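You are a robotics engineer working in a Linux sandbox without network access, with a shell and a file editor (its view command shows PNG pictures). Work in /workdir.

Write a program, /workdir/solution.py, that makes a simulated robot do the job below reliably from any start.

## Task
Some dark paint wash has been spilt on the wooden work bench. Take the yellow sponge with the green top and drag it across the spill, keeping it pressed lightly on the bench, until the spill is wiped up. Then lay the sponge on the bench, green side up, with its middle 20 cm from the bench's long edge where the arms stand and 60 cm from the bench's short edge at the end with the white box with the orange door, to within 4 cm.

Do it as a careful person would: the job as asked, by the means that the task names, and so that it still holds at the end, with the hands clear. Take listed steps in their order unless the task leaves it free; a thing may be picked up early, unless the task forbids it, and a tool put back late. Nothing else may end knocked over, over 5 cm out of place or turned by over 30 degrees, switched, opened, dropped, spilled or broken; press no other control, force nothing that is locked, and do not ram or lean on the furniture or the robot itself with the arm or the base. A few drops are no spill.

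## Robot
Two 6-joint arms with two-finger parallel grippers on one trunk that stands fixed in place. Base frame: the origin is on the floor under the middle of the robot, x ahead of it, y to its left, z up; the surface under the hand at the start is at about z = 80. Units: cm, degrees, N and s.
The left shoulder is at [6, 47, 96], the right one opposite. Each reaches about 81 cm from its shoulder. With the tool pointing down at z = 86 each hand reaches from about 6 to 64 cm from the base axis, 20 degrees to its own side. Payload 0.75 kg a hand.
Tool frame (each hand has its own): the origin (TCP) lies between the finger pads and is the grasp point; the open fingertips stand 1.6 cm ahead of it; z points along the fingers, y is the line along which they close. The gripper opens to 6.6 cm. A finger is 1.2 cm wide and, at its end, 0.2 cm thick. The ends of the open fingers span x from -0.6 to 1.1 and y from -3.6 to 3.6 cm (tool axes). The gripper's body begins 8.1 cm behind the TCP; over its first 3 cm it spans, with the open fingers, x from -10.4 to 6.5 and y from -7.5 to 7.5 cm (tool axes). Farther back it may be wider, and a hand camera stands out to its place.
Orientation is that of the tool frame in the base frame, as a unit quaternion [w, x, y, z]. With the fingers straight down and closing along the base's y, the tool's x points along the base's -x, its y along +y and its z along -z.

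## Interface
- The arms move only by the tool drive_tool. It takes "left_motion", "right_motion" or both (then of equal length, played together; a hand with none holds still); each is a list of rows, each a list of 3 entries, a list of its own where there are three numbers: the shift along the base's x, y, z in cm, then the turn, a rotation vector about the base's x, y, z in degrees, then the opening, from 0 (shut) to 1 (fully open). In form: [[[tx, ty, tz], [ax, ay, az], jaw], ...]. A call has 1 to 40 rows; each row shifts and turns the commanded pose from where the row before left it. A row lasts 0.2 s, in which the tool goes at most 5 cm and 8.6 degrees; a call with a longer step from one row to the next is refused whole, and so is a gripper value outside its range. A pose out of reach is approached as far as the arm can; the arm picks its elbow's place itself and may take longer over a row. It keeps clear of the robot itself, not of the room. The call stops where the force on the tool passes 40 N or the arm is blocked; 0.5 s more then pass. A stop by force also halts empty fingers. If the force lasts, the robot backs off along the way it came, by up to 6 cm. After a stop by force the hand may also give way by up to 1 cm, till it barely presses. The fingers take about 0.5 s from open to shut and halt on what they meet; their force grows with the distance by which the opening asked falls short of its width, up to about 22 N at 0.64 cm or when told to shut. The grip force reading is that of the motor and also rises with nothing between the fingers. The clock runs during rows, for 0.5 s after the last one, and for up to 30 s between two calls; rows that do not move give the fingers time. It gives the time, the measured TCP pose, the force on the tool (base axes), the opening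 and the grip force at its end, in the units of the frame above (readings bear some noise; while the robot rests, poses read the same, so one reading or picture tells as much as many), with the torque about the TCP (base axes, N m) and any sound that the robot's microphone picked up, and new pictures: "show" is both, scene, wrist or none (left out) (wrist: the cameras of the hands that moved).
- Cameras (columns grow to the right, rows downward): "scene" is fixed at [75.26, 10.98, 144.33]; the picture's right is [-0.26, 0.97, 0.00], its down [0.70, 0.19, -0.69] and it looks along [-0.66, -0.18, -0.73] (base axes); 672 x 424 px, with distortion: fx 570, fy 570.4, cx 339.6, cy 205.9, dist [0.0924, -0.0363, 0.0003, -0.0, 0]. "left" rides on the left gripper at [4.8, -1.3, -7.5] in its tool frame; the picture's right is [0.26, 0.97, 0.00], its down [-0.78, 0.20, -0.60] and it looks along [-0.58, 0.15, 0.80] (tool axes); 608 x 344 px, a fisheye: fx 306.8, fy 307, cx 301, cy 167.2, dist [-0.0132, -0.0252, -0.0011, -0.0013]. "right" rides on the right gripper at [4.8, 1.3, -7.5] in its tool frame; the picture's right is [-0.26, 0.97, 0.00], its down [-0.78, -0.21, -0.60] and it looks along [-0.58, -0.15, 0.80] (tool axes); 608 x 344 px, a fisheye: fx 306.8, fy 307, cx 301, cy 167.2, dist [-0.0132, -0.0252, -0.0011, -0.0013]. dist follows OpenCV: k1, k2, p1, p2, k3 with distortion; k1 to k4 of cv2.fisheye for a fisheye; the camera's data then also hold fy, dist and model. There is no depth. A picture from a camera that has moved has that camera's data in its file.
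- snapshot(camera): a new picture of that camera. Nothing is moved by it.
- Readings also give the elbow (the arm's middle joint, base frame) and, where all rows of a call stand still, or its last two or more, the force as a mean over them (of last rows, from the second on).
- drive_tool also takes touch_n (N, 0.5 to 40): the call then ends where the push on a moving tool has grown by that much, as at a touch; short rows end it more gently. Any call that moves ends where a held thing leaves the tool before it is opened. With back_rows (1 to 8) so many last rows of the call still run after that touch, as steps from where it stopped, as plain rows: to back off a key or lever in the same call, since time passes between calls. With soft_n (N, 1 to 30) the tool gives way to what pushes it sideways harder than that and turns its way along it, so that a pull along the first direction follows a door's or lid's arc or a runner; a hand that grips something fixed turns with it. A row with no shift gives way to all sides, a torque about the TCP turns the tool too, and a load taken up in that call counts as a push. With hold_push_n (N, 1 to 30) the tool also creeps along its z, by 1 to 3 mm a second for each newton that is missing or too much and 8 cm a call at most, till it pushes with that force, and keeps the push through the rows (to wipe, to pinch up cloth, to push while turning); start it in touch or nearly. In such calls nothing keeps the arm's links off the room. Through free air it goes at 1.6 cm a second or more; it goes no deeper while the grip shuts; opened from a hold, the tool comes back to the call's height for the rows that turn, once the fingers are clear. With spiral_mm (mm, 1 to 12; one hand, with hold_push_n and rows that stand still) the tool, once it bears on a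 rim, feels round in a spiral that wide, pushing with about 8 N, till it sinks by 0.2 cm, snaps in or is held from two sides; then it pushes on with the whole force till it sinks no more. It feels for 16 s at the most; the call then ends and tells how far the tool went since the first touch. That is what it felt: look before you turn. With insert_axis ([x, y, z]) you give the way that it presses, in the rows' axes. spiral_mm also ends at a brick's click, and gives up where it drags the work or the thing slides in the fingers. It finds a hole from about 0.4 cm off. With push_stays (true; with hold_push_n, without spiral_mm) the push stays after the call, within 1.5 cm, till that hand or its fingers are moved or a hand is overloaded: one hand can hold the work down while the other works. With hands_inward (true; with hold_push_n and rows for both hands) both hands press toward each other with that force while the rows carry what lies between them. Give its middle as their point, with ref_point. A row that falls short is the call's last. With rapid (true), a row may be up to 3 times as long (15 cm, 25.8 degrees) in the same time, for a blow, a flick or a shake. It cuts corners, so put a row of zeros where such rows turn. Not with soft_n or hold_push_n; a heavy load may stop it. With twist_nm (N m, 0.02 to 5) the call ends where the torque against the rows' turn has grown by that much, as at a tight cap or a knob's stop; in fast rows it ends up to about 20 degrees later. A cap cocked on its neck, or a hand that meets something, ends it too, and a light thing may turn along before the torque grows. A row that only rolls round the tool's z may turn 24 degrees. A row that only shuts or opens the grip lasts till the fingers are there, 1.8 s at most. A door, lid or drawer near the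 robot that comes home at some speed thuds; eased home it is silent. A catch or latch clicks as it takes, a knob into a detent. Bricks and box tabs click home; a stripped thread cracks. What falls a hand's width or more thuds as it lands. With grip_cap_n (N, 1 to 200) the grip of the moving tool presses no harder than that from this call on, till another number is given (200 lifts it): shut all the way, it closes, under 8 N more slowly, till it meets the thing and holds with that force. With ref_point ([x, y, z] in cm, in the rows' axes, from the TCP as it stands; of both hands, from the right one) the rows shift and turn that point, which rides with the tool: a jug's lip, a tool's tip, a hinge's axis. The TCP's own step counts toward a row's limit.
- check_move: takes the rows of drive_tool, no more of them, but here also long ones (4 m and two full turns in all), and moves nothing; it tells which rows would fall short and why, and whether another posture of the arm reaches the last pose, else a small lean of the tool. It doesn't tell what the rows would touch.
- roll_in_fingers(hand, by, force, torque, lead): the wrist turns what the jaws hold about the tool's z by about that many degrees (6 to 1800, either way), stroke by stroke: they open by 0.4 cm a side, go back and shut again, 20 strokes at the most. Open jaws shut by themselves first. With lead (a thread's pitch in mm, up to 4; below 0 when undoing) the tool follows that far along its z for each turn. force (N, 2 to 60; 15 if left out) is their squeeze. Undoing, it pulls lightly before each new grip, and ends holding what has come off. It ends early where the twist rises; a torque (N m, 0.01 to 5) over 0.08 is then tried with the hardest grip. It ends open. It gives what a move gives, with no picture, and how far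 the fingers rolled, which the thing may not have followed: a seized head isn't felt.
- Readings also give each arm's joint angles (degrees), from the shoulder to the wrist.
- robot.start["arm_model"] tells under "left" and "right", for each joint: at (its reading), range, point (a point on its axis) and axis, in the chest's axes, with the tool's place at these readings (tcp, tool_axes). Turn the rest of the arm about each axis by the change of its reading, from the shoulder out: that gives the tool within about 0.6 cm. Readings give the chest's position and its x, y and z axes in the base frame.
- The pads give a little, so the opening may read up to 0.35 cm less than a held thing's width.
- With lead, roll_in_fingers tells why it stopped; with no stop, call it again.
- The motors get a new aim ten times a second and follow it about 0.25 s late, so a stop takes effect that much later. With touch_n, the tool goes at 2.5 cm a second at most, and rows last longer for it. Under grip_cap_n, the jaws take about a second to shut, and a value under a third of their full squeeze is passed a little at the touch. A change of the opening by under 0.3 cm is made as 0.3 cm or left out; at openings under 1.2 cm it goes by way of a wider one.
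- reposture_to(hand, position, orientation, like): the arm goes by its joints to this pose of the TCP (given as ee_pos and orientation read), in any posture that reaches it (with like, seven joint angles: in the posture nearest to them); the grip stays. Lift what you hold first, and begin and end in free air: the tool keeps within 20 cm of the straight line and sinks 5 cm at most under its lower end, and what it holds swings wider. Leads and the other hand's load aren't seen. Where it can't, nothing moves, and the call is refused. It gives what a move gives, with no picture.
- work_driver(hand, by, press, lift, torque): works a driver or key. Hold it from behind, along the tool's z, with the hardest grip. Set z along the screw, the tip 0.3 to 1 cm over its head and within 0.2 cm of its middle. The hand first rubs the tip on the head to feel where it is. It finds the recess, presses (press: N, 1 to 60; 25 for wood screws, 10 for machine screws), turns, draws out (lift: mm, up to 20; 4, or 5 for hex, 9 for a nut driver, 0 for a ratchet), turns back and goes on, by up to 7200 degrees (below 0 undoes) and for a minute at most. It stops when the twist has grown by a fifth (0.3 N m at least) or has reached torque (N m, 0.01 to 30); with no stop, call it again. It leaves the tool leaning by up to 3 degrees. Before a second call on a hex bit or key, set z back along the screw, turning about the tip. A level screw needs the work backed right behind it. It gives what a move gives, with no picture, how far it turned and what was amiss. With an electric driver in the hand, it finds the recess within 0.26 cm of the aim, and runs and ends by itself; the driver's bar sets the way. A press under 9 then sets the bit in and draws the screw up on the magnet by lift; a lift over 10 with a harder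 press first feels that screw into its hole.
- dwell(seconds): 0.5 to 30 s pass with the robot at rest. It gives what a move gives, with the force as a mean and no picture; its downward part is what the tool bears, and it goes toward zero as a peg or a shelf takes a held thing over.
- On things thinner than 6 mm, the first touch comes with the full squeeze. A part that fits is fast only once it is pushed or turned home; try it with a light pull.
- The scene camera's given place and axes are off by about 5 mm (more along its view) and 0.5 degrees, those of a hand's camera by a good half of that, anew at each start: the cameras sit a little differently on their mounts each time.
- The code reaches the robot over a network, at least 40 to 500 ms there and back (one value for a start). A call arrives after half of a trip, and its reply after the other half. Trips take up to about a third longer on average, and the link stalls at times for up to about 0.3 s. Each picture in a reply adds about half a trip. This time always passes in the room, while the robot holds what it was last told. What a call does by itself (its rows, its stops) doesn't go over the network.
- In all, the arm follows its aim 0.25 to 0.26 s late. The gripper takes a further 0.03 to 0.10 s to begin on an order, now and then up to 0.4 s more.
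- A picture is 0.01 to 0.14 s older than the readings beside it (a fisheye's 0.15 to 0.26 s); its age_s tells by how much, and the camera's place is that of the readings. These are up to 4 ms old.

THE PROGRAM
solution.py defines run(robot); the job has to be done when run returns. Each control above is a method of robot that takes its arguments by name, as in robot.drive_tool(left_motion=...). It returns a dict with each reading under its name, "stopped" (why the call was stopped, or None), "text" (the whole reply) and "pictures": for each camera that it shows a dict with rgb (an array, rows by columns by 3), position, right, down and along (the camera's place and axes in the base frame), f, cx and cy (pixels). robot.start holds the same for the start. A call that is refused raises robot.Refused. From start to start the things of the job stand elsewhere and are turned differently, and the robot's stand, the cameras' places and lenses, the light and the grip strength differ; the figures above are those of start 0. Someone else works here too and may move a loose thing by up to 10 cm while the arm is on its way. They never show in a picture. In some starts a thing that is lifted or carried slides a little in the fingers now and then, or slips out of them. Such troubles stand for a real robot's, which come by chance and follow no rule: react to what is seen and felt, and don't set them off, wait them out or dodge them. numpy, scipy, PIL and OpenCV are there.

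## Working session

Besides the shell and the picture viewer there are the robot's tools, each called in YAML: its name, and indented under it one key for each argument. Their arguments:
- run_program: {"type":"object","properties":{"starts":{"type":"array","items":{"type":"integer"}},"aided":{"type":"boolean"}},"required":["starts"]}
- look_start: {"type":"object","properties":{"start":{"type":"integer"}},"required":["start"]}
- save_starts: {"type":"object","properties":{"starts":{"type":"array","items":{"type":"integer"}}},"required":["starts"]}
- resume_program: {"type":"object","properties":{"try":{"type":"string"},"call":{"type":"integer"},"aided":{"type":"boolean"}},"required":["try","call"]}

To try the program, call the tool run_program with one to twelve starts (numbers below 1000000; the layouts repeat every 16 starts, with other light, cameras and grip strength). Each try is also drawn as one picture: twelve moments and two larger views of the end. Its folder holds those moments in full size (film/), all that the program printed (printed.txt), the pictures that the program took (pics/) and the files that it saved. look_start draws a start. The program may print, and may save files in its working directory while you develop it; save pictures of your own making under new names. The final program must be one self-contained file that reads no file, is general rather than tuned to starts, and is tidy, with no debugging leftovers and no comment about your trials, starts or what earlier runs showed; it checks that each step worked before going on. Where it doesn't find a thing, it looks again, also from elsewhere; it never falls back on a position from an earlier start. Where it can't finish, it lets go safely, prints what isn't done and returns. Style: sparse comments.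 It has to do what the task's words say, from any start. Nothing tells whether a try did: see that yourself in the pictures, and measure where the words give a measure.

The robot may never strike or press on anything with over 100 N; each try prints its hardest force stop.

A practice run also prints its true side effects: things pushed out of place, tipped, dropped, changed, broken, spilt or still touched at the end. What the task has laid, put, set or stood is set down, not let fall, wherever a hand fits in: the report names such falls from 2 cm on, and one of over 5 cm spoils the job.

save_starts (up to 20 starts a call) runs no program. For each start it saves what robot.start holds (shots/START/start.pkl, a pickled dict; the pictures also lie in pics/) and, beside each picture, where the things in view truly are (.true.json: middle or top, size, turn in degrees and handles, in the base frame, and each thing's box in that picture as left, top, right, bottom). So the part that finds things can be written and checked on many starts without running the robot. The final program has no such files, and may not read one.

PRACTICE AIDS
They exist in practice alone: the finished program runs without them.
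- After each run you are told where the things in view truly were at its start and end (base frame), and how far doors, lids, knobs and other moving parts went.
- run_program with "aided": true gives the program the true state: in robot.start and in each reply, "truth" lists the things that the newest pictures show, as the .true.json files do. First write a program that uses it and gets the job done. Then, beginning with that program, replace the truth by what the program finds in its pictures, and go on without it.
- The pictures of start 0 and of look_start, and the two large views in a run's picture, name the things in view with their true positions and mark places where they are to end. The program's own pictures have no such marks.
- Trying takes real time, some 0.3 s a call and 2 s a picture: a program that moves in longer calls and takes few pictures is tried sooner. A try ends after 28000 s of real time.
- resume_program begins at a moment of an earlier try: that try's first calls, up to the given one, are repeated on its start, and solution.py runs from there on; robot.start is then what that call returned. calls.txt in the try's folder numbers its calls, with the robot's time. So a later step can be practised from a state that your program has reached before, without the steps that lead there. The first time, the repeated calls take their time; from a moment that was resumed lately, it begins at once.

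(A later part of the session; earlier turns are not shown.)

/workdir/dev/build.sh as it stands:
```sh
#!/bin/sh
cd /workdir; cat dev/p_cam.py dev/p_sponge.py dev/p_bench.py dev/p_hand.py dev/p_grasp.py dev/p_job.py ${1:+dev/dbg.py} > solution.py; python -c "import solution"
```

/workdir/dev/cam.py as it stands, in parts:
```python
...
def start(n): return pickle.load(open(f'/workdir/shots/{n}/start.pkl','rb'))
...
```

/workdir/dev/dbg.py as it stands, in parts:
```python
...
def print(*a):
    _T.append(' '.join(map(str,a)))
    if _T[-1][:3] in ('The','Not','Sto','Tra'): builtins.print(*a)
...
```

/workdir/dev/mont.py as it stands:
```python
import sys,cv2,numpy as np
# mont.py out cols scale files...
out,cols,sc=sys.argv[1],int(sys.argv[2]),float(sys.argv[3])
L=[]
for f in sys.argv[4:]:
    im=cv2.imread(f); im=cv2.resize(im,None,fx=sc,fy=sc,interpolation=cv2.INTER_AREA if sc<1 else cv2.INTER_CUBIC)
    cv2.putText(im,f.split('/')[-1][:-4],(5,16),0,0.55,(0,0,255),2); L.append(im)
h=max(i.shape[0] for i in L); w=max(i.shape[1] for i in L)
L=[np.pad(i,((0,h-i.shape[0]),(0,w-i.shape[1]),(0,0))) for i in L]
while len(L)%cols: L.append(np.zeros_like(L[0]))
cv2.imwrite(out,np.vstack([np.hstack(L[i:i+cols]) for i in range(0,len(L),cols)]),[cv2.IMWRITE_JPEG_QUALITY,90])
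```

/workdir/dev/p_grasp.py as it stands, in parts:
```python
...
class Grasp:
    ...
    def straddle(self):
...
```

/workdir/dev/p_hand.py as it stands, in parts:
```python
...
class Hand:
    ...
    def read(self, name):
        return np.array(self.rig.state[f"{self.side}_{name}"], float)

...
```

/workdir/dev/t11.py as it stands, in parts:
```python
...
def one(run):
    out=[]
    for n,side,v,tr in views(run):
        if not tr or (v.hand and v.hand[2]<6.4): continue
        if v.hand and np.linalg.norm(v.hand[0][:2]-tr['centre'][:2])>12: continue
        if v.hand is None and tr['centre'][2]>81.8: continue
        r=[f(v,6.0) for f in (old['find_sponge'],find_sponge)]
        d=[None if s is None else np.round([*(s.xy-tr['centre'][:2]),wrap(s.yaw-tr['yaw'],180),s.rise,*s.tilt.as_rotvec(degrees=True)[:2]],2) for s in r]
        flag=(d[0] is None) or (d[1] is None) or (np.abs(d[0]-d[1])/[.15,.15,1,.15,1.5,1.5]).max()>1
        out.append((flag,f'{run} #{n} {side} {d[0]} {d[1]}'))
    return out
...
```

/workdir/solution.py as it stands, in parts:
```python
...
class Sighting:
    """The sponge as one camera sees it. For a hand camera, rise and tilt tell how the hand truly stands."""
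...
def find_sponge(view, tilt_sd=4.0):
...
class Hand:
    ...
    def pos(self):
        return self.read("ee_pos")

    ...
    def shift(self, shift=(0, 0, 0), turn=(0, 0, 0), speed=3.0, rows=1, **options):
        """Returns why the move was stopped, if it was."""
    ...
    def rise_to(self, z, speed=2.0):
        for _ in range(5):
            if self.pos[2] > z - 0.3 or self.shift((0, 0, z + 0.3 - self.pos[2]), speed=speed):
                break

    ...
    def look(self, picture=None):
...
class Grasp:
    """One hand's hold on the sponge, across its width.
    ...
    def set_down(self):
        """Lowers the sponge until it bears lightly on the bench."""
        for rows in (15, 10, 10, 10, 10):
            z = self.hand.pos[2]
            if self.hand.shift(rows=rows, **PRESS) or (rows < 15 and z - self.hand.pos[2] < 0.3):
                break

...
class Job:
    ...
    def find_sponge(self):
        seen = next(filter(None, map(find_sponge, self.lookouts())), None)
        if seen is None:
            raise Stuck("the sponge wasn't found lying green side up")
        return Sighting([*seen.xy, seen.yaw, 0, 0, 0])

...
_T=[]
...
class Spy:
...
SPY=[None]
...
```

View /workdir/runs/013_start24/film.png

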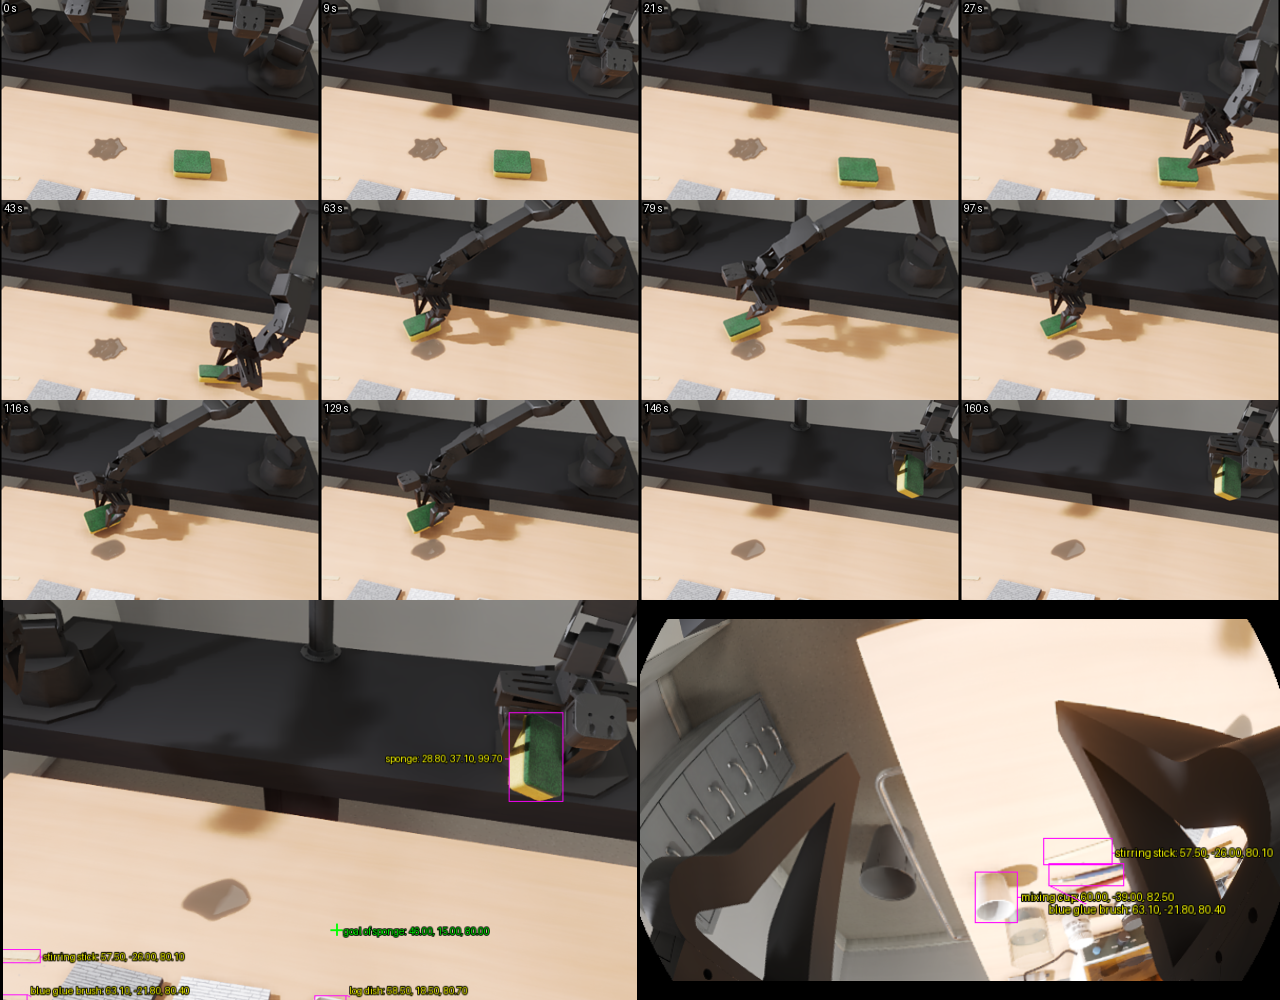

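```bash
cd /workdir; sed -n '/#60 69s/,/#112 /p' runs/013_start24/trace.txt | cut -c1-150 | grep -v "^< wipe" | head -70
```

```text
    #60 69s l  d [0.   0.   5.42] p [37.1  -5.89 92.19] [-52.6  26.9   4.5] F [-1.7, 2.6, -9.2] g 6.59 0.1 
< let_go None
< release None
    #61 72s l  d [-8.1  43.89  7.81] p [ 29.29  37.46 103.23] [ 0.1  2.7 -0. ] F [11.8, -4.7, 3.6] g 6.59 0.2 
    #62 73s l  d [-0.29  0.54 -3.23] p [ 28.68  38.39 100.85] [ 0.2  0.8 -0.6] F [1.4, -0.5, 7.4] g 6.59 0.1 
  #63 see scene ([37.25, -6.54], 130.8, 0.03, [-0.0, 0.1]) truth ([37.7, -5.7, 81.6], 131.0, 0)
> plan at #63
< plan ('left', 'lean', 30, 'low', 1, 'yaw', -49, (True, True))
> approach at #63
    #64 77s l  d [  5.72 -41.68  -7.96] p [34.18 -2.93 91.56] [-48.4  28.1   0.1] F [-8.9, 17.3, 0.0] g 6.59 0.0 
    #65 78s l  d [ 0.22 -0.36  1.33] p [34.35 -3.26 91.68] [-49.4  29.    0.5] F [-5.3, 9.5, -3.2] g 6.59 0.0 
  #66 see hand ([37.34, -6.26], 127.1, -0.13, [-2.2, 2.8]) truth ([37.7, -5.7, 81.6], 131.0, 0)
  follow True toes [-2.67  3.97] [6.48 6.84] dyaw -3.5
    #67 79s l  d [ 3.39 -0.91 -2.91] p [37.58 -4.23 90.14] [-53.3  30.9 -10.5] F [-11.0, 16.2, -0.2] g 6.59 0.2 
    #68 80s l  d [ 0.16  0.06 -1.37] p [37.65 -4.33 88.7 ] [-52.9  30.2 -10.9] F [-11.0, 17.1, 0.6] g 6.59 0.0 
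  #69 see hand ([37.22, -6.01], 126.9, 0.66, [-2.8, 2.3]) truth ([37.7, -5.7, 81.6], 131.0, 0)
  follow True toes [-4.17  2.29] [3.71 5.36] dyaw 0.0
    #70 81s l  d [ 0.5  -0.63 -2.72] p [38.22 -4.94 85.88] [-52.8  29.1 -10.5] F [-11.9, 17.4, 1.7] g 6.59 0.1 
  #71 see hand ([37.27, -6.08], 126.7, 0.52, [-2.2, 2.9]) truth ([37.7, -5.7, 81.6], 131.0, 0)
  follow True toes [-4.26  2.2 ] [0.75 2.37] dyaw -0.5
< approach True
> straddle at #71
    #72 82s l  d [-0.17 -0.21 -1.56] p [38.49 -5.32 84.88] [-53.   30.7 -10.6] F [4.4, -4.9, 5.7] g 6.59 0.1 
  #73 see hand ([37.12, -5.87], 126.6, 0.44, [-1.8, 3.2]) truth ([37.7, -5.7, 81.6], 131.0, 0)
  follow True toes [-4.24  2.22] [-0.33  1.3 ] dyaw -0.5
    #74 84s l  d [-0.59  0.38 -0.48] p [37.93 -4.94 83.82] [-53.4  30.2 -10.3] F [3.7, -4.7, 2.5] g 6.59 0.0 
  #75 see hand ([37.01, -5.96], 126.1, 0.25, [-1.9, 3.0]) truth ([37.7, -5.7, 81.6], 131.0, 0)
  follow True toes [-4.17  2.29] [-1.57  0.03] dyaw -0.5
    #76 86s l  d [-0.78 -0.57  0.78] p [37.06 -5.16 83.71] [-53.7  29.2 -10.6] F [-2.1, 4.1, -3.6] g 6.59 0.1 
    #77 87s l  d [-0.43 -0.73  0.84] p [36.41 -5.7  83.91] [-54.1  29.4  -9.4] F [-4.2, 7.3, -6.1] g 6.59 0.1 
    #78 88s l  d [-0.15 -0.46  0.43] p [36.23 -6.02 84.07] [-54.3  30.   -5.3] F [-3.0, 6.7, -5.5] g 6.59 0.1 
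    #79 89s l  d [-0.33 -0.4   0.05] p [35.91 -6.54 84.61] [-53.8  30.7  -1.5] F [-5.2, 10.6, -5.0] g 6.59 0.0 
    #80 90s l  d [-0.28 -0.07 -0.71] p [35.81 -6.79 85.06] [-54.   31.3   2.5] F [-8.4, 18.8, 1.1] g 6.59 0.0 
  #81 see hand ([36.1, -7.19], 127.3, -0.31, [-1.9, 3.5]) truth ([36.4, -6.7, 81.6], 132.0, 0)
  follow True toes [-3.29  3.37] [-0.22 -0.05] dyaw 1.3
    #82 92s l  d [ 0.02 -0.26 -0.8 ] p [35.88 -7.2  84.79] [-53.   31.2   4.2] F [-10.0, 22.4, 2.2] g 6.59 0.0 
  #83 see hand ([36.15, -7.28], 127.3, 0.26, [-2.1, 2.9]) truth ([36.5, -6.8, 81.4], 132.0, 0)
  follow True toes [-3.18  3.48] [0.2  0.13] dyaw 0.3
    #84 93s l  d [-0.01  0.06 -0.79] p [35.82 -7.24 84.43] [-52.7  30.8   3.8] F [-12.0, 21.6, 5.9] g 6.59 0.1 
  #85 see hand ([36.14, -7.31], 127.5, 0.6, [-2.3, 2.7]) truth ([36.5, -6.9, 81.3], 132.0, 0)
  follow True toes [-3.12  3.54] [0.16 0.13] dyaw 0.3
    #86 94s l  d [ 0.05  0.07 -0.8 ] p [35.86 -7.3  83.99] [-52.5  30.1   3.5] F [-7.6, 13.6, 8.5] g 6.59 0.1 
  #87 see hand ([36.25, -7.44], 127.5, 0.95, [-2.5, 2.7]) truth ([36.6, -6.9, 81.1], 132.0, 0)
  follow True toes [-3.1   3.56] [0.05 0.06] dyaw -0.0
    #88 96s l  d [ 0.12  0.   -0.8 ] p [35.93 -7.41 83.67] [-52.4  30.    3.4] F [-9.7, 15.0, 13.7] g 6.59 0.0 
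  #89 see hand ([36.35, -7.51], 127.7, 1.23, [-2.5, 2.5]) truth ([36.6, -7.0, 80.9], 132.0, 0)
  follow True toes [-3.06  3.6 ] [0.01 0.03] dyaw 0.1
    #90 97s l  d [ 0.15  0.04 -0.8 ] p [36.15 -7.66 83.53] [-52.6  30.    3.4] F [-12.2, 20.2, 14.6] g 6.59 0.1 
< straddle False
> let_go at #90
    #91 98s l  d [0. 0. 1.] p [36.17 -7.65 83.59] [-53.2  29.8   3.7] F [-5.0, 9.4, 8.6] g 6.59 0.1 
    #92 100s l  d [0. 0. 0.] p [36.17 -7.65 83.63] [-53.2  29.7   3.8] F [-4.2, 7.0, 9.3] g 6.59 0.0 
    #93 101s l  d [0.  0.  1.5] p [36.65 -7.15 83.73] [-53.1  28.6   4.4] F [0.1, 5.9, 1.4] g 6.59 0.1 
    #94 102s l  d [0.  0.  1.4] p [36.56 -6.8  83.9 ] [-52.6  27.1   4.3] F [-0.2, 5.6, -3.3] g 6.59 0.0 
    #95 103s l  d [0.   0.   1.23] p [36.22 -6.68 84.34] [-52.4  26.1   4.1] F [-0.3, 4.6, -5.7] g 6.59 0.1 
    #96 104s l  d [0.   0.   0.79] p [36.01 -6.66 84.73] [-52.3  25.7   3.9] F [-1.4, 3.9, -8.0] g 6.59 0.1 
  #97 see hand ([36.9, -6.3], 127.9, -1.95, [18.1, -22.8]) truth ([36.6, -6.4, 83.1], 132.0, 33)
    #98 105s l  d [ 0.   0.  -0.8] p [36.09 -6.89 84.95] [-52.5  26.4   3.8] F [6.3, -11.9, -2.2] g 6.59 0.2 
    #99 106s l  d [-0.08  0.23 -1.02] p [36.32 -6.74 84.5 ] [-52.4  27.    3.9] F [10.0, -18.5, -0.5] g 6.59 0.0 
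    #100 107s l  d [-0.31  0.08 -0.57] p [36.32 -6.64 84.15] [-52.5  27.5   4.1] F [12.7, -18.7, 2.2] g 6.59 0.2 
    #101 108s l  d [0.36 0.28 0.  ] p [36.26 -6.49 84.01] [-49.6  27.6   3.8] F [8.2, -16.7, -0.5] g 6.59 0.1 
    #102 109s l  d [0.   0.   1.12] p [36.1  -6.15 83.94] [-49.2  26.5   4.2] F [-4.1, 8.3, -6.4] g 6.59 0.0 
    #103 110s l  d [0.   0.   1.19] p [35.96 -6.02 84.46] [-49.3  25.6   4.3] F [-0.3, 1.8, -9.1] g 6.59 0.0 
    #104 111s l  d [0.   0.   0.67] p [35.98 -6.05 85.1 ] [-49.3  25.7   4.3] F [-0.1, 1.5, -9.3] g 6.59 0.0 
  #105 see hand ([36.49, -6.07], 128.3, -2.85, [19.9, -24.5]) truth ([36.2, -6.1, 84.3], 133.0, 33)
    #106 112s l  d [ 0.    0.   -1.17] p [36.09 -6.34 85.25] [-49.3  26.6   4. ] F [6.1, -11.9, -0.7] g 6.59 0.1 
    #107 114s l  d [-0.11  0.29 -1.32] p [36.   -6.24 84.59] [-49.2  27.2   3.9] F [6.5, -13.6, 0.4] g 6.59 0.1 
    #108 115s l  d [-0.02  0.19 -0.66] p [35.93 -6.08 83.99] [-49.4  27.2   3.8] F [7.4, -14.2, 1.6] g 6.59 0.0 
    #109 116s l  d [-0.36 -0.28  0.  ] p [35.61 -6.23 83.9 ] [-51.9  27.2   4. ] F [2.9, -5.9, -0.4] g 6.59 0.1 
    #110 117s l  d [0.   0.   1.23] p [35.47 -6.03 83.81] [-52.   26.4   4.1] F [2.6, -4.8, -7.3] g 6.59 0.1 
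```

```bash
cd /workdir; grep "see hand" runs/013_start24/trace.txt | tail -14 | cut -c1-140; grep -n "snapshot" runs/013_start24/calls.txt | sed -n '22,32p' | cut -c1-80; ls runs/013_start24/pics/*_left.png | sed -n '16,26p'
```

```text
  #85 see hand ([36.14, -7.31], 127.5, 0.6, [-2.3, 2.7]) truth ([36.5, -6.9, 81.3], 132.0, 0)
  #87 see hand ([36.25, -7.44], 127.5, 0.95, [-2.5, 2.7]) truth ([36.6, -6.9, 81.1], 132.0, 0)
  #89 see hand ([36.35, -7.51], 127.7, 1.23, [-2.5, 2.5]) truth ([36.6, -7.0, 80.9], 132.0, 0)
  #97 see hand ([36.9, -6.3], 127.9, -1.95, [18.1, -22.8]) truth ([36.6, -6.4, 83.1], 132.0, 33)
  #105 see hand ([36.49, -6.07], 128.3, -2.85, [19.9, -24.5]) truth ([36.2, -6.1, 84.3], 133.0, 33)
  #113 see hand ([35.83, -5.96], 125.3, -2.98, [18.4, -24.0]) truth ([35.6, -5.9, 84.5], 131.0, 31)
  #121 see hand ([36.25, -5.02], 130.1, -2.79, [20.3, -22.1]) truth ([36.0, -5.0, 84.2], 135.0, 31)
  #128 see hand ([35.42, -5.08], 125.7, -2.64, [17.2, -22.5]) truth ([35.3, -4.9, 84.1], 131.0, 29)
  #139 see hand None truth ([28.2, 27.6, 102.6], -179.0, 42)
  #141 see hand None truth ([28.3, 13.4, 103.5], -179.0, 42)
  #143 see hand None truth ([29.0, 1.6, 103.3], -180.0, 42)
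  #147 see hand None truth ([28.8, 37.1, 99.7], -178.0, 43)
  #149 see hand None truth ([28.8, 37.1, 99.7], -178.0, 43)
  #151 see hand None truth ([28.8, 37.1, 99.7], -178.0, 43)
71:71 81.0 s snapshot
73:73 82.4 s snapshot
75:75 83.7 s snapshot
81:81 90.3 s snapshot
83:83 91.7 s snapshot
85:85 92.9 s snapshot
87:87 94.2 s snapshot
89:89 95.6 s snapshot
97:97 104.2 s snapshot
105:105 111.3 s snapshot
113:113 119.0 s snapshot
runs/013_start24/pics/083_left.png
runs/013_start24/pics/085_left.png
runs/013_start24/pics/087_left.png
runs/013_start24/pics/094_left.png
runs/013_start24/pics/097_left.png
runs/013_start24/pics/099_left.png
runs/013_start24/pics/101_left.png
runs/013_start24/pics/103_left.png
runs/013_start24/pics/113_left.png
runs/013_start24/pics/122_left.png
runs/013_start24/pics/131_left.png
```

```bash
cd /workdir; P=runs/013_start24/pics; python dev/mont.py dev/m.jpg 3 0.7 $P/087_left.png $P/094_left.png $P/097_left.png $P/103_left.png $P/113_left.png $P/131_left.png; sed -n '/< find_spill/,$p' runs/013_start25/trace.txt | cut -c1-140 | grep -v "^< wipe\|^> \|follow" | sed -n '22,75p'
```

```text
  #29 see hand ([26.93, 17.09], 26.0, 0.02, [1.6, -1.5]) truth ([27.3, 16.7, 81.6], -158.0, 0)
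< straddle True
    #30 27s l  d [0. 0. 0.] p [26.96 17.04 83.17] [26.7 27.9 -0.3] F [-1.5, 7.0, 3.8] g 3.4 16.8 
< shut (None, 'ahead -0.04 lean 30.0 rest 83.15')
    #32 28s l  d [0.   0.   1.48] p [26.78 17.47 83.27] [26.7 28.2  1.4] F [0.0, 0.7, -10.2] g 3.29 16.3 
    #33 29s l  d [0.   0.   1.38] p [26.83 17.36 84.66] [26.8 28.   1.5] F [0.6, 1.4, -10.3] g 3.29 16.5 
    #34 30s l  d [ 0.   0.  -0.8] p [26.87 17.12 84.64] [27.  27.9  0.6] F [0.9, -3.3, -1.4] g 3.29 16.7 
    #35 32s l  d [ 1.63 -9.06  0.  ] p [28.75  8.01 85.13] [26.8 27.8 -0.5] F [-3.3, 16.2, 0.7] g 3.29 16.0 
    #36 35s l  d [  2.77 -16.77  -0.48] p [31.17 -8.8  84.13] [-59.   29.5  -2. ] F [-8.4, 18.2, 0.9] g 3.29 16.3 
    #37 38s lP d [0. 0. 0.] p [31.22 -9.02 84.14] [-58.9  29.7  -2.2] F [-7.3, 11.9, 7.9] g 3.29 16.5 
    #38 41s lP d [0. 0. 0.] p [31.25 -9.05 84.14] [-59.   29.8  -2.4] F [-8.2, 13.5, 7.4] g 3.29 16.5 
    #39 44s lP d [11.05  6.87  0.  ] p [41.94 -2.52 83.8 ] [-59.2  29.9  -2.7] F [-13.4, 14.6, 4.5] g 3.29 16.9 
    #40 45s lP d [ 2.61 -3.35  0.  ] p [44.88 -5.68 83.8 ] [-58.9  30.   -2.7] F [-15.8, 19.3, 5.3] g 3.29 16.2 
    #41 47s lP d [-11.11  -6.77   0.  ] p [ 34.58 -11.96  83.58] [-58.5  29.8  -2.5] F [-8.3, 24.4, 3.8] g 3.29 17.0 
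    #42 48s lP d [-0.81 -0.49  0.  ] p [ 33.98 -12.42  83.57] [-58.3  29.9  -2.3] F [-7.3, 24.0, 4.1] g 3.31 16.9 
    #43 49s lP d [-2.46  3.66  0.  ] p [31.58 -9.46 83.41] [-58.2  30.5  -2.7] F [11.2, -20.1, 6.3] g 3.31 16.6 
    #44 52s lP d [10.72  7.28  0.  ] p [40.89 -2.51 82.9 ] [-59.2  30.   -2.7] F [-0.8, -2.4, 3.3] g 3.31 17.3 
    #45 52s lP d [1.41 0.33 0.  ] p [42.37 -1.69 82.89] [-59.2  29.7  -2.6] F [-14.1, 14.5, 4.5] g 3.31 16.8 
    #46 54s lP d [ 2.18 -4.18  0.  ] p [45.27 -5.53 82.89] [-58.6  30.   -2.6] F [-14.7, 21.3, 6.9] g 3.29 16.2 
    #47 56s lP d [-11.5   -6.92   0.  ] p [ 34.16 -12.31  82.6 ] [-58.3  29.8  -2.4] F [-7.7, 20.9, 6.1] g 3.29 16.7 
    #48 57s l  d [0.  0.  1.5] p [ 33.8  -12.28  82.67] [-58.3  28.9  -2.5] F [-2.9, 7.4, -2.4] g 3.29 16.6 
    #49 58s l  d [0.   0.   1.43] p [ 33.56 -12.03  82.92] [-58.3  27.5  -2.2] F [-3.0, 6.7, -6.1] g 3.29 17.0 
    #50 59s l  d [0.   0.   1.18] p [ 33.45 -11.94  83.15] [-58.4  26.6  -2.1] F [-0.9, 1.9, -8.0] g 3.29 16.3 
    #51 60s l  d [0.   0.   0.95] p [ 33.43 -11.9   83.89] [-58.4  26.4  -2.1] F [1.0, 1.0, -8.7] g 3.29 16.2 
    #52 61s l  d [ 0.   0.  -0.8] p [ 33.5  -12.09  84.04] [-58.3  27.1  -2.1] F [8.7, -19.5, -3.3] g 3.29 16.5 
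    #53 64s l  d [ 5.32 23.35  0.  ] p [38.46 10.67 85.27] [-48.2  31.   -2.6] F [11.0, -12.4, -5.9] g 3.29 16.3 
    #54 65s l  d [ 0.36  0.59 -1.23] p [38.97 11.23 85.19] [-47.3  31.7  -2.3] F [4.9, -5.4, 1.2] g 3.29 16.9 
    #55 65s l  d [-0.15  0.03 -1.15] p [39.   11.25 84.73] [-47.7  31.6  -2. ] F [-1.0, -1.9, 5.4] g 3.29 16.3 
    #57 68s r  d [ 2.83 26.55 -1.7 ] p [ 32.24 -11.75  98.91] [50.3  0.1 -0. ] F [-9.1, -13.8, -3.8] g 6.61 0.0 
    #59 70s r  d [ -3.24 -26.25   1.09] p [ 29.49 -37.57  99.78] [ 0.7 -0.2 -0.1] F [12.6, 5.8, 0.9] g 6.61 0.0 
< inspect (False, np.float64(86.625))
    #60 72s l  d [-8.68 -7.98 -0.5 ] p [30.39  3.9  83.75] [-60.5  29.9  -1.9] F [-4.7, 10.5, 4.6] g 3.29 16.7 
    #61 76s lP d [0. 0. 0.] p [30.46  3.5  82.49] [-60.5  30.7  -2. ] F [1.2, 2.8, 7.4] g 3.29 16.6 
    #62 78s lP d [0. 0. 0.] p [30.46  3.48 82.48] [-60.5  30.7  -2. ] F [0.4, 3.4, 8.0] g 3.29 17.0 
    #63 79s l  d [0. 0. 1.] p [30.43  3.54 82.47] [-60.3  30.3  -2.1] F [0.1, -0.2, -2.2] g 3.29 16.8 
    #64 81s l  d [0. 0. 0.] p [30.27  3.65 82.37] [-60.9  29.6  -2.1] F [0.0, -2.6, -1.3] g 6.61 0.0 
    #65 82s l  d [0.  0.  1.5] p [30.12  4.1  82.61] [-60.3  28.2  -2.1] F [3.8, -2.6, -9.6] g 6.61 0.0 
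    #66 84s l  d [0.   0.   1.26] p [30.11  4.15 83.86] [-60.4  28.   -2.1] F [2.0, -0.4, -9.7] g 6.61 0.0 
  #67 see hand ([30.48, 3.38], 119.3, -0.6, [2.0, -2.3]) truth ([30.2, 3.2, 81.6], 116.0, 0)
    #68 85s l  d [0.   0.   1.41] p [30.11  4.05 85.23] [-60.4  28.   -2.1] F [0.1, -0.1, -11.2] g 6.61 0.1 
  #69 see hand ([30.45, 3.4], 119.1, -0.56, [2.1, -2.4]) truth ([30.2, 3.2, 81.6], 116.0, 0)
    #70 87s l  d [0.   0.   7.07] p [30.27  3.79 92.28] [-60.5  28.   -2.1] F [0.5, -0.1, -10.2] g 6.61 0.1 
< let_go None
< release None
    #71 89s l  d [-1.27 34.21  7.72] p [ 29.22  37.1  101.6 ] [-0.5  1.7  0.5] F [7.4, -3.9, -2.1] g 6.61 0.1 
  #72 see scene None truth ([30.2, 3.2, 81.6], 116.0, 0)
    #73 91s l  d [-4.97 -9.1   2.4 ] p [ 23.92  28.66 104.51] [ 0.6  1.3 -0.1] F [-6.8, 7.5, -8.0] g 6.61 0.0 
  #74 see hand ([30.45, 2.69], 117.0, -0.44, [1.9, -2.5]) truth ([30.2, 3.2, 81.6], 116.0, 0)
< plan ('right', 'lean', 30, 'low', 1, 'yaw', 117, (True, True))
    #75 92s l  d [ 5.08  9.34 -4.51] p [ 29.16  37.94 100.3 ] [-0.2 -0.3 -0.1] F [2.2, -2.1, 5.9] g 6.61 0.1 
    #76 96s r  d [ 3.19 36.71 -6.88] p [32.23 -1.55 92.89] [117.   30.4   1.2] F [-12.5, -15.5, -1.3] g 6.61 0.0 
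  #77 see hand ([29.89, 3.41], 116.9, 0.15, [-0.0, 0.8]) truth ([30.2, 3.2, 81.6], 116.0, 0)
    #78 98s r  d [-3.1   2.97 -4.4 ] p [29.19  1.38 86.8 ] [118.   28.6 -13. ] F [11.7, 16.5, -5.3] g 6.61 0.1 
    #79 99s r  d [-0.06  0.04  1.69] p [29.22  1.53 88.43] [117.1  29.4 -15. ] F [12.3, 16.8, -4.3] g 6.61 0.1 
```

View /workdir/dev/m.jpg

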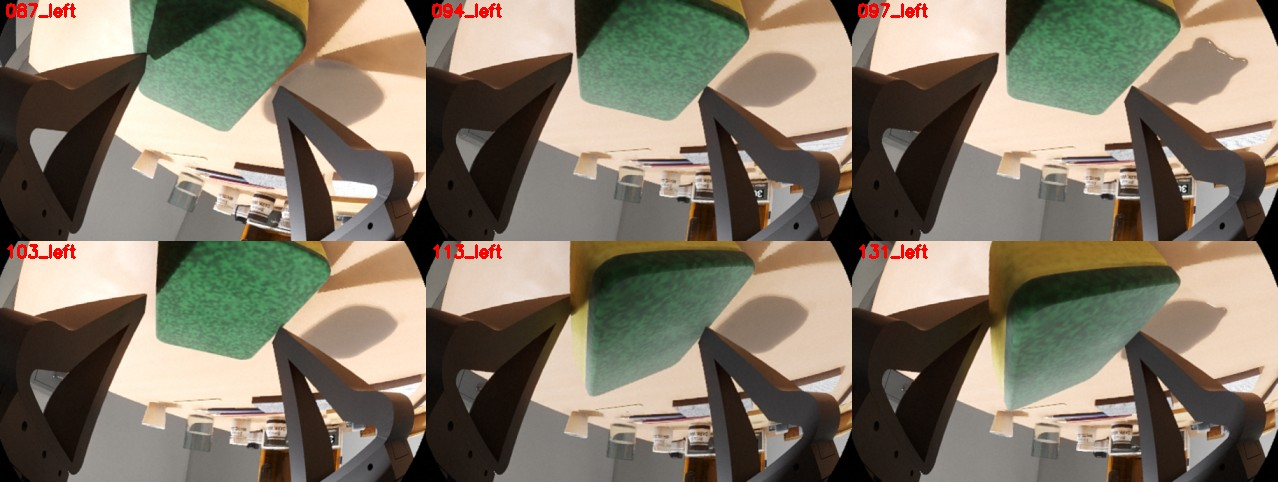

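```bash
cd /workdir; cat > dev/hk.py <<'EOF'
import sys,re,glob,numpy as np
np.set_printoptions(precision=1,suppress=True,linewidth=200,sign=' ')
for d in sorted(sum([glob.glob(f'/workdir/runs/{a}*') for a in sys.argv[1:]],[])):
    t=open((glob.glob(d+'/trace.txt')+[d+'/printed.txt'])[0]).read()
    for m in re.finditer(r'> straddle.*?< straddle \w+',t,re.S):
        out=''
        for l in m.group(0).split('\n'):
            if 'follow' in l:
                v=list(map(float,re.findall(r'-?\d+\.\d*',l))); out+=f' [{v[0]:.1f} {v[1]:.1f}|{v[2]:.1f} {v[3]:.1f}]'
            elif ' d [' in l: out+='.'
        print(d.split('/')[-1][4:],out,m.group(0)[-5:] if 'False' in m.group(0)[-6:] else '')
EOF
python dev/hk.py 010 011 012 013
```

```text
start0 .. [-4.0 2.5|0.1 1.6]..... [-3.3 3.3|-0.7 -0.5]. [-3.3 3.3|-1.4 -1.4]. [-3.3 3.3|-1.8 -1.9] 
start0 . [-4.1 2.4|-0.8 0.8]..... [-3.4 3.2|-0.4 -0.1]. [-3.4 3.3|-1.0 -1.0]. [-3.3 3.3|-1.8 -1.8] 
start3 . [-3.9 2.6|-0.9 0.7]..... [-3.3 3.4|-0.4 -0.3]. [-3.3 3.4|-1.1 -1.2]. [-3.3 3.3|-1.8 -1.8] 
start1 . [-3.8 2.6|0.9 2.8]. [-4.3 2.2|-1.2 0.3]..... [-3.3 3.4|-0.8 -0.7]. [-3.3 3.4|-1.5 -1.5]. [-3.3 3.4|-1.7 -1.7] 
start2 . [-3.8 2.6|-0.2 1.5]. [-3.9 2.6|-0.8 0.8]..... [-3.2 3.4|-1.1 -0.9]. [-3.3 3.4|-1.6 -1.7] 
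start4 . [-4.0 2.4|1.0 2.6]. [-4.1 2.4|-1.1 0.5]..... [-3.3 3.4|-0.8 -0.7]. [-3.4 3.3|-1.3 -1.4]. [-3.4 3.3|-1.6 -1.6] 
start5 . [-3.7 2.7|1.0 2.7]. [-3.6 2.9|-0.4 1.2]. [-4.0 2.5|-1.2 0.3]..... [-3.2 3.5|-0.9 -0.8]. [-3.2 3.4|-1.6 -1.7] 
start6 . [-4.5 2.0|-0.8 0.7]..... [-3.3 3.4|-0.8 -0.6]. [-3.3 3.4|-1.4 -1.5]. [-3.2 3.4|-1.7 -1.7] 
start7 . [-3.9 2.5|-0.0 1.6]. [-4.0 2.5|-1.0 0.6]..... [-3.3 3.4|-0.7 -0.6]. [-3.3 3.4|-1.4 -1.5]. [-3.3 3.4|-1.8 -1.9] 
start9 . [-4.1 2.4|-0.9 0.7]..... [-3.3 3.3|-0.9 -0.8]. [-3.3 3.4|-1.6 -1.6]. [-3.3 3.3|-1.9 -1.9] 
start10 . [-4.5 2.0|-1.1 0.4]..... [-3.3 3.4|-0.9 -0.8]. [-3.3 3.3|-1.6 -1.6]. [-3.3 3.4|-1.9 -2.0] 
start12 . [-3.9 2.6|-0.3 1.3]. [-4.0 2.5|-1.0 0.6]..... [-3.3 3.4|-0.9 -0.8]. [-3.3 3.4|-1.6 -1.6] 
start14 . [-4.1 2.3|-0.8 0.7]..... [-3.3 3.4|-0.8 -0.7]. [-3.3 3.4|-1.6 -1.6]. [-3.3 3.4|-1.9 -1.9] 
start15 . [-4.2 2.2|-1.0 0.6]..... [-3.3 3.4|-0.7 -0.5]. [-3.3 3.4|-1.4 -1.4]. [-3.4 3.3|-1.9 -2.0] 
start8 . [-3.9 2.5|-0.7 0.9]..... [-3.3 3.4|-0.7 -0.6]. [-3.3 3.4|-1.4 -1.4]. [-3.4 3.3|-1.9 -1.9] 
start9 . [-4.3 2.2|-1.1 0.5]..... [-3.3 3.4|-0.8 -0.7]. [-3.3 3.3|-1.5 -1.5]. [-3.4 3.3|-2.0 -2.0] 
start11 . [-4.0 2.5|-0.8 0.8]..... [-3.3 3.4|-0.7 -0.6]. [-3.3 3.4|-1.4 -1.4]. [-3.3 3.3|-1.9 -1.9] 
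start13 . [-4.2 2.2|-0.2 1.4]. [-4.0 2.5|-0.7 0.9]..... [-3.3 3.4|-0.3 -0.0]. [-3.3 3.4|-0.8 -0.8]. [-3.2 3.4|-1.2 -1.3]. [-3.3 3.4|-1.7 -1.7] 
start16 . [-4.1 2.4|0.1 1.7]. [-4.1 2.4|-0.9 0.7]..... [-3.3 3.3|-0.6 -0.6]. [-3.3 3.4|-1.4 -1.3]. [-3.3 3.4|-1.9 -1.9] 
start17 . [-4.3 2.2|-1.0 0.5]..... [-3.3 3.4|-0.8 -0.7]. [-3.2 3.4|-1.6 -1.6]. [-3.3 3.4|-1.8 -1.9] 
start18 . [-3.6 2.8|-0.6 1.1]..... [-3.3 3.3|-0.9 -0.8]. [-3.3 3.3|-1.7 -1.7] 
start19 . [-3.7 2.7|-0.2 1.5]. [-3.9 2.6|-0.9 0.7]..... [-3.3 3.4|-0.6 -0.4]. [-3.3 3.4|-1.3 -1.4]. [-3.3 3.4|-1.8 -1.8] 
start20 . [-4.4 2.0|-0.7 0.8]..... [-3.3 3.3|-0.7 -0.6]. [-3.4 3.3|-1.3 -1.3]. [-3.3 3.4|-1.9 -1.9] 
start21 . [-3.9 2.6|-0.7 0.8]..... [-3.2 3.4|-0.8 -0.7]. [-3.2 3.4|-1.4 -1.3]. [-3.3 3.3|-1.9 -2.0] 
start22 . [-4.1 2.4|-0.8 0.8]..... [-3.3 3.4|-0.9 -0.7]. [-3.3 3.4|-1.5 -1.5]. [-3.2 3.4|-1.8 -1.8] 
start23 . [-4.2 2.2|-1.0 0.6]..... [-3.3 3.3|-0.8 -0.6]. [-3.3 3.4|-1.4 -1.5]. [-3.3 3.3|-1.9 -1.9] 
start24 . [-4.6 1.9|-1.1 0.3]..... [-3.3 3.4|-0.9 -0.7]. [-3.3 3.4|-1.6 -1.7] 
start24 . [-4.2 2.2|-0.3 1.3]. [-4.2 2.3|-1.6 0.0]..... [-3.3 3.4|-0.2 -0.1]. [-3.2 3.5|0.2 0.1]. [-3.1 3.5|0.2 0.1]. [-3.1 3.6|0.1 0.1]. [-3.1 3.6|0.0 0.0]. False
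start25 . [-4.1 2.4|-0.9 0.7]..... [-3.2 3.4|-0.9 -0.8]. [-3.3 3.4|-1.7 -1.7] 
start25 . [-4.5 2.0|-1.3 0.2]..... [-3.2 3.4|-0.9 -0.7]. [-3.3 3.4|-1.5 -1.6]. [-3.2 3.4|-1.8 -1.9] 
start25 . [-4.7 1.8|-0.4 1.3]. [-3.9 2.5|-1.2 0.4]..... [-3.3 3.4|-0.8 -0.8]. [-3.3 3.4|-0.5 -0.7]. [-3.3 3.4|-0.7 -0.5]. [-3.3 3.3|-1.8 -1.8] 
```

```bash
cd /workdir; cat > dev/x1.py <<'EOF'

def run(robot):
    _T.clear(); SPY[0]=robot=Spy(robot)
    try:
        s0=pickle.load(open('/workdir/shots/24/start.pkl','rb')) if False else None
        class Rig: pass
        rig=Rig(); rig.robot=robot
        rig.state=dict(robot.dwell(seconds=0.5)); rig.state['arm_model']={s:{'point':[0,np.array([6,47*k,0])]} for s,k in (('left',1),('right',-1))}
        hand=Hand(rig,'left')
        g=Grasp(hand,Sighting([36.3,-7.5,127,0,0,0]),30,1)
        find_sponge(hand.look(),8.0)
        for k in range(3):
            g.set_down()
            find_sponge(hand.look(),8.0)
        rest=hand.pos[2]
        hand.shift((0,0,1),speed=1)
        for h in (1.2,2.6,4):
            hand.rise_to(rest+h,speed=0.6); find_sponge(hand.look(),8.0)
    except Exception: print(traceback.format_exc())
    builtins.print('\n'.join(l[:150] for l in _T))
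EOF
sh dev/build.sh dbg; cat dev/x1.py >> solution.py
```

```text
(no output)
```

resume_program:
  try: "013_start24"
  call: 97
  aided: true

```text
start 24: the program ran to its end; ended at 134 s after 21 calls; force stops 0; side effects: none; picture: runs/014_start24/film.png
truly, at the start (base frame, cm): sponge middle [45.3, 21.7, 81.6], turned 99.0 degrees; bench front strip top [40.0, 70.0, 80.0], turned -90.0 degrees; miniature cushion middle [56.0, 27.5, 80.4], turned -86.0 degrees; miniature cushion middle [55.4, 37.4, 80.4], turned -122.0 degrees; miniature log middle [57.9, 21.0, 80.7], turned -90.0 degrees; miniature cushion middle [58.8, 31.6, 80.4], turned -55.0 degrees; miniature log middle [58.2, 17.9, 80.7], turned -90.0 degrees; miniature log middle [58.8, 19.8, 80.7], turned -90.0 degrees; log dish middle [58.5, 18.5, 80.7], turned -90.0 degrees; miniature log middle [59.1, 16.2, 80.7], turned -90.0 degrees; grey brick panel middle [60.0, -9.5, 80.5], turned -93.0 degrees; white brick panel middle [59.5, 4.0, 80.5], turned -88.0 degrees; miniature cushion middle [58.2, 40.8, 80.4], turned -78.0 degrees; miniature potted palm middle [63.0, 35.0, 81.1], turned -70.0 degrees; miniature book middle [63.0, 29.0, 80.2], turned -105.0 degrees; miniature book middle [63.0, 23.6, 80.2], turned -55.0 degrees
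truly, at the end (base frame, cm): sponge middle [36.5, -6.8, 81.6], turned 132.0 degrees; grey brick panel middle [60.0, -9.5, 80.5], turned -93.0 degrees; white brick panel middle [59.5, 4.0, 80.5], turned -88.0 degrees; stirring stick middle [57.5, -26.0, 80.1], turned -84.0 degrees; blue glue brush middle [63.1, -21.8, 80.4], turned -92.0 degrees; miniature log middle [59.1, 16.2, 80.7], turned -90.0 degrees; log dish middle [58.5, 18.5, 80.7], turned -90.0 degrees; red paint brush middle [66.4, -21.3, 80.4], turned -86.0 degrees; mixing cup middle [60.0, -39.0, 82.5], turned -90.0 degrees; plywood floor panel middle [71.5, 1.0, 80.4], turned -89.0 degrees; dark wash pot lid middle [73.6, -16.6, 85.3], turned -90.0 degrees; dark wash pot middle [73.6, -16.6, 82.8], turned -90.0 degrees; white glue pot lid middle [75.2, -26.2, 85.3], turned -90.0 degrees; white glue pot middle [75.2, -26.2, 82.8], turned -90.0 degrees; soft dusting brush middle [72.5, 15.4, 80.5], turned -1.0 degrees
  #2 see hand ([37.0, -6.19], 128.0, -2.12, [18.5, -23.2]) truth ([36.6, -6.4, 83.1], 132.0, 33)
    #3 109s lP d [0. 0. 0.] p [36.21 -7.3  84.09] [-52.3  28.3   3.4] F [3.8, -5.3, 5.3] g 6.59 0.0 
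    #4 112s lP d [0. 0. 0.] p [36.26 -7.37 81.87] [-52.1  28.4   3.4] F [3.3, -6.7, 11.6] g 6.59 0.1 
    #5 114s lP d [0. 0. 0.] p [36.24 -7.36 81.87] [-52.3  28.5   3.5] F [1.8, -6.5, 8.1] g 6.59 0.0 
  #6 see hand ([36.1, -7.21], 129.1, -0.13, [-2.0, 3.1]) truth ([36.4, -6.9, 81.6], 133.0, 0)
    #7 118s lP d [0. 0. 0.] p [36.24 -7.36 81.87] [-52.4  28.6   3.6] F [2.8, -5.7, 8.2] g 6.59 0.1 
    #8 121s lP d [0. 0. 0.] p [36.23 -7.36 81.87] [-52.4  28.6   3.6] F [2.4, -4.3, 7.8] g 6.59 0.0 
  #9 see hand ([36.11, -7.21], 129.0, -0.13, [-2.0, 3.2]) truth ([36.4, -6.9, 81.6], 133.0, 0)
    #10 124s lP d [0. 0. 0.] p [36.23 -7.35 81.87] [-52.4  28.6   3.6] F [1.8, -4.1, 8.7] g 6.59 0.1 
    #11 127s lP d [0. 0. 0.] p [36.23 -7.35 81.87] [-52.4  28.6   3.6] F [0.4, -1.5, 8.3] g 6.59 0.1 
  #12 see hand ([36.11, -7.21], 129.0, -0.14, [-1.9, 3.0]) truth ([36.4, -6.9, 81.6], 133.0, 0)
    #13 128s l  d [0. 0. 1.] p [36.2  -7.3  81.85] [-53.1  28.2   4. ] F [0.4, -0.5, -0.2] g 6.59 0.0 
    #14 129s l  d [0.   0.   1.52] p [35.94 -6.82 81.87] [-52.6  26.5   4. ] F [-0.6, 2.0, -6.0] g 6.59 0.0 
    #15 130s l  d [0.  0.  1.5] p [35.84 -6.58 82.55] [-52.3  25.4   4. ] F [-2.0, 2.9, -9.4] g 6.59 0.0 
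    #16 132s l  d [0.   0.   0.82] p [35.83 -6.61 83.32] [-52.5  25.4   4.1] F [-1.7, 3.5, -8.4] g 6.59 0.0 
  #17 see hand ([36.22, -7.07], 128.1, -0.25, [-1.8, 2.9]) truth ([36.5, -6.7, 81.6], 132.0, 0)
    #18 133s l  d [0.   0.   1.45] p [35.93 -6.77 84.71] [-52.4  25.5   4. ] F [-1.8, 3.6, -8.3] g 6.59 0.0 
  #19 see hand ([36.26, -7.1], 128.2, -0.18, [-1.9, 2.9]) truth ([36.5, -6.8, 81.6], 132.0, 0)
    #20 134s l  d [0.   0.   1.46] p [35.91 -6.77 86.16] [-52.5  25.4   4. ] F [-1.6, 3.2, -9.8] g 6.59 0.1 
  #21 see hand ([36.23, -7.07], 128.3, -0.22, [-2.0, 2.9]) truth ([36.5, -6.8, 81.6], 132.0, 0)
```

```bash
cd /workdir; cat > dev/pic.py <<'EOF'
# pic.py run cols scale call...   (pictures by call number)
import sys,pickle,glob,cv2,numpy as np
log=pickle.load(open(glob.glob(f'/workdir/runs/{sys.argv[1]}*/log.pkl')[0],'rb')); cols,sc=int(sys.argv[2]),float(sys.argv[3]); L=[]
for n in sys.argv[4:]:
    for side,p in log[int(n)][2]['pictures'].items():
        im=np.pad(p['rgb'][...,::-1],((0,424-p['rgb'].shape[0]),(0,672-p['rgb'].shape[1]),(0,0))); im=cv2.resize(im,None,fx=sc,fy=sc,interpolation=cv2.INTER_AREA)
        cv2.putText(im,f'{n} {side}',(5,16),0,0.55,(0,0,255),2); L.append(im)
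while len(L)%cols: L.append(0*L[0])
cv2.imwrite('/workdir/dev/m.jpg',np.vstack([np.hstack(L[i:i+cols]) for i in range(0,len(L),cols)]),[cv2.IMWRITE_JPEG_QUALITY,92])
EOF
python dev/t9.py 013_start25 72; python dev/pic.py 013_start25 2 0.9 10 56 58 72;  sed -n '/#79 99s/,$p' runs/013_start25/trace.txt | cut -c1-140 | grep -v "^< wipe\|^> \|follow" | grep -A14 "< shut" | head -16;  grep "< find_spill" runs/013_start25/trace.txt
```

```text
72 scene ([30.2, 3.2, 81.6], 116.0)
   blobs [(39, array([29.7 ,  2.32]))]
   best [ 30.08   3.26 115.32   0.04  -0.1    0.03] misfit 1.04 [42 25] 136 [np.float64(1.55), np.float64(1.55), np.float64(1.55), np.float64(1.55)]
   None
< shut (None, 'ahead 0.33 lean 30.0 rest 82.97')
    #98 115s r  d [0.   0.   1.43] p [31.68  3.75 83.11] [116.5  29.4   0.2] F [-0.1, -0.4, -3.5] g 3.31 16.6 
    #99 116s r  d [0.   0.   1.36] p [31.5   3.37 83.23] [116.6  28.5   1.4] F [-1.4, -0.7, -9.1] g 3.29 16.0 
    #100 117s r  d [0.   0.   1.24] p [31.55  3.43 84.27] [116.8  28.5   1.5] F [-0.7, -1.2, -9.3] g 3.29 16.5 
    #101 117s r  d [ 0.   0.  -0.8] p [31.66  3.57 84.38] [116.8  28.7   0.9] F [5.9, 7.0, -4.0] g 3.29 16.3 
    #102 118s r  d [-0.98 -3.68  0.  ] p [30.56 -0.01 84.33] [117.   28.6   1.1] F [12.1, 17.2, -5.4] g 3.29 16.0 
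    #103 121s r  d [-1.69 -6.95  0.  ] p [29.21 -6.71 84.98] [48.6 29.7 -3.6] F [6.9, 12.8, -8.1] g 3.29 16.0 
    #104 122s r  d [-0.34 -0.25 -0.65] p [28.87 -6.9  84.83] [49.3 31.  -1.4] F [6.6, 13.2, -2.4] g 3.29 16.5 
    #105 125s rP d [0. 0. 0.] p [28.92 -6.65 84.77] [49.  32.7 -0.5] F [0.4, 0.4, 7.8] g 3.29 16.7 
    #106 128s rP d [0. 0. 0.] p [28.92 -6.65 84.73] [48.9 32.8 -0.5] F [0.4, -0.3, 9.0] g 3.29 16.7 
    #107 132s rP d [0. 0. 0.] p [28.94 -6.57 84.72] [48.9 33.  -0.5] F [-1.2, -0.1, 12.5] g 3.29 16.5 
    #108 134s rP d [0. 0. 0.] p [28.95 -6.56 84.72] [49.1 33.  -0.4] F [-1.1, -2.7, 7.1] g 3.31 16.6 
    #109 135s r  d [0. 0. 1.] p [28.8  -6.76 84.7 ] [49.1 32.1 -0.5] F [2.2, 0.9, -3.9] g 3.29 16.9 
    #110 137s r  d [0. 0. 0.] p [28.76 -6.97 84.64] [49.  31.5 -1. ] F [3.2, 4.1, -0.3] g 6.59 0.1 
    #111 138s r  d [0.  0.  1.5] p [28.51 -7.35 84.84] [49.2 29.9 -1.2] F [0.8, -1.7, -10.5] g 6.59 0.1 
--
< find_spill (array([38.79, -6.71]), np.float64(53.125))
```

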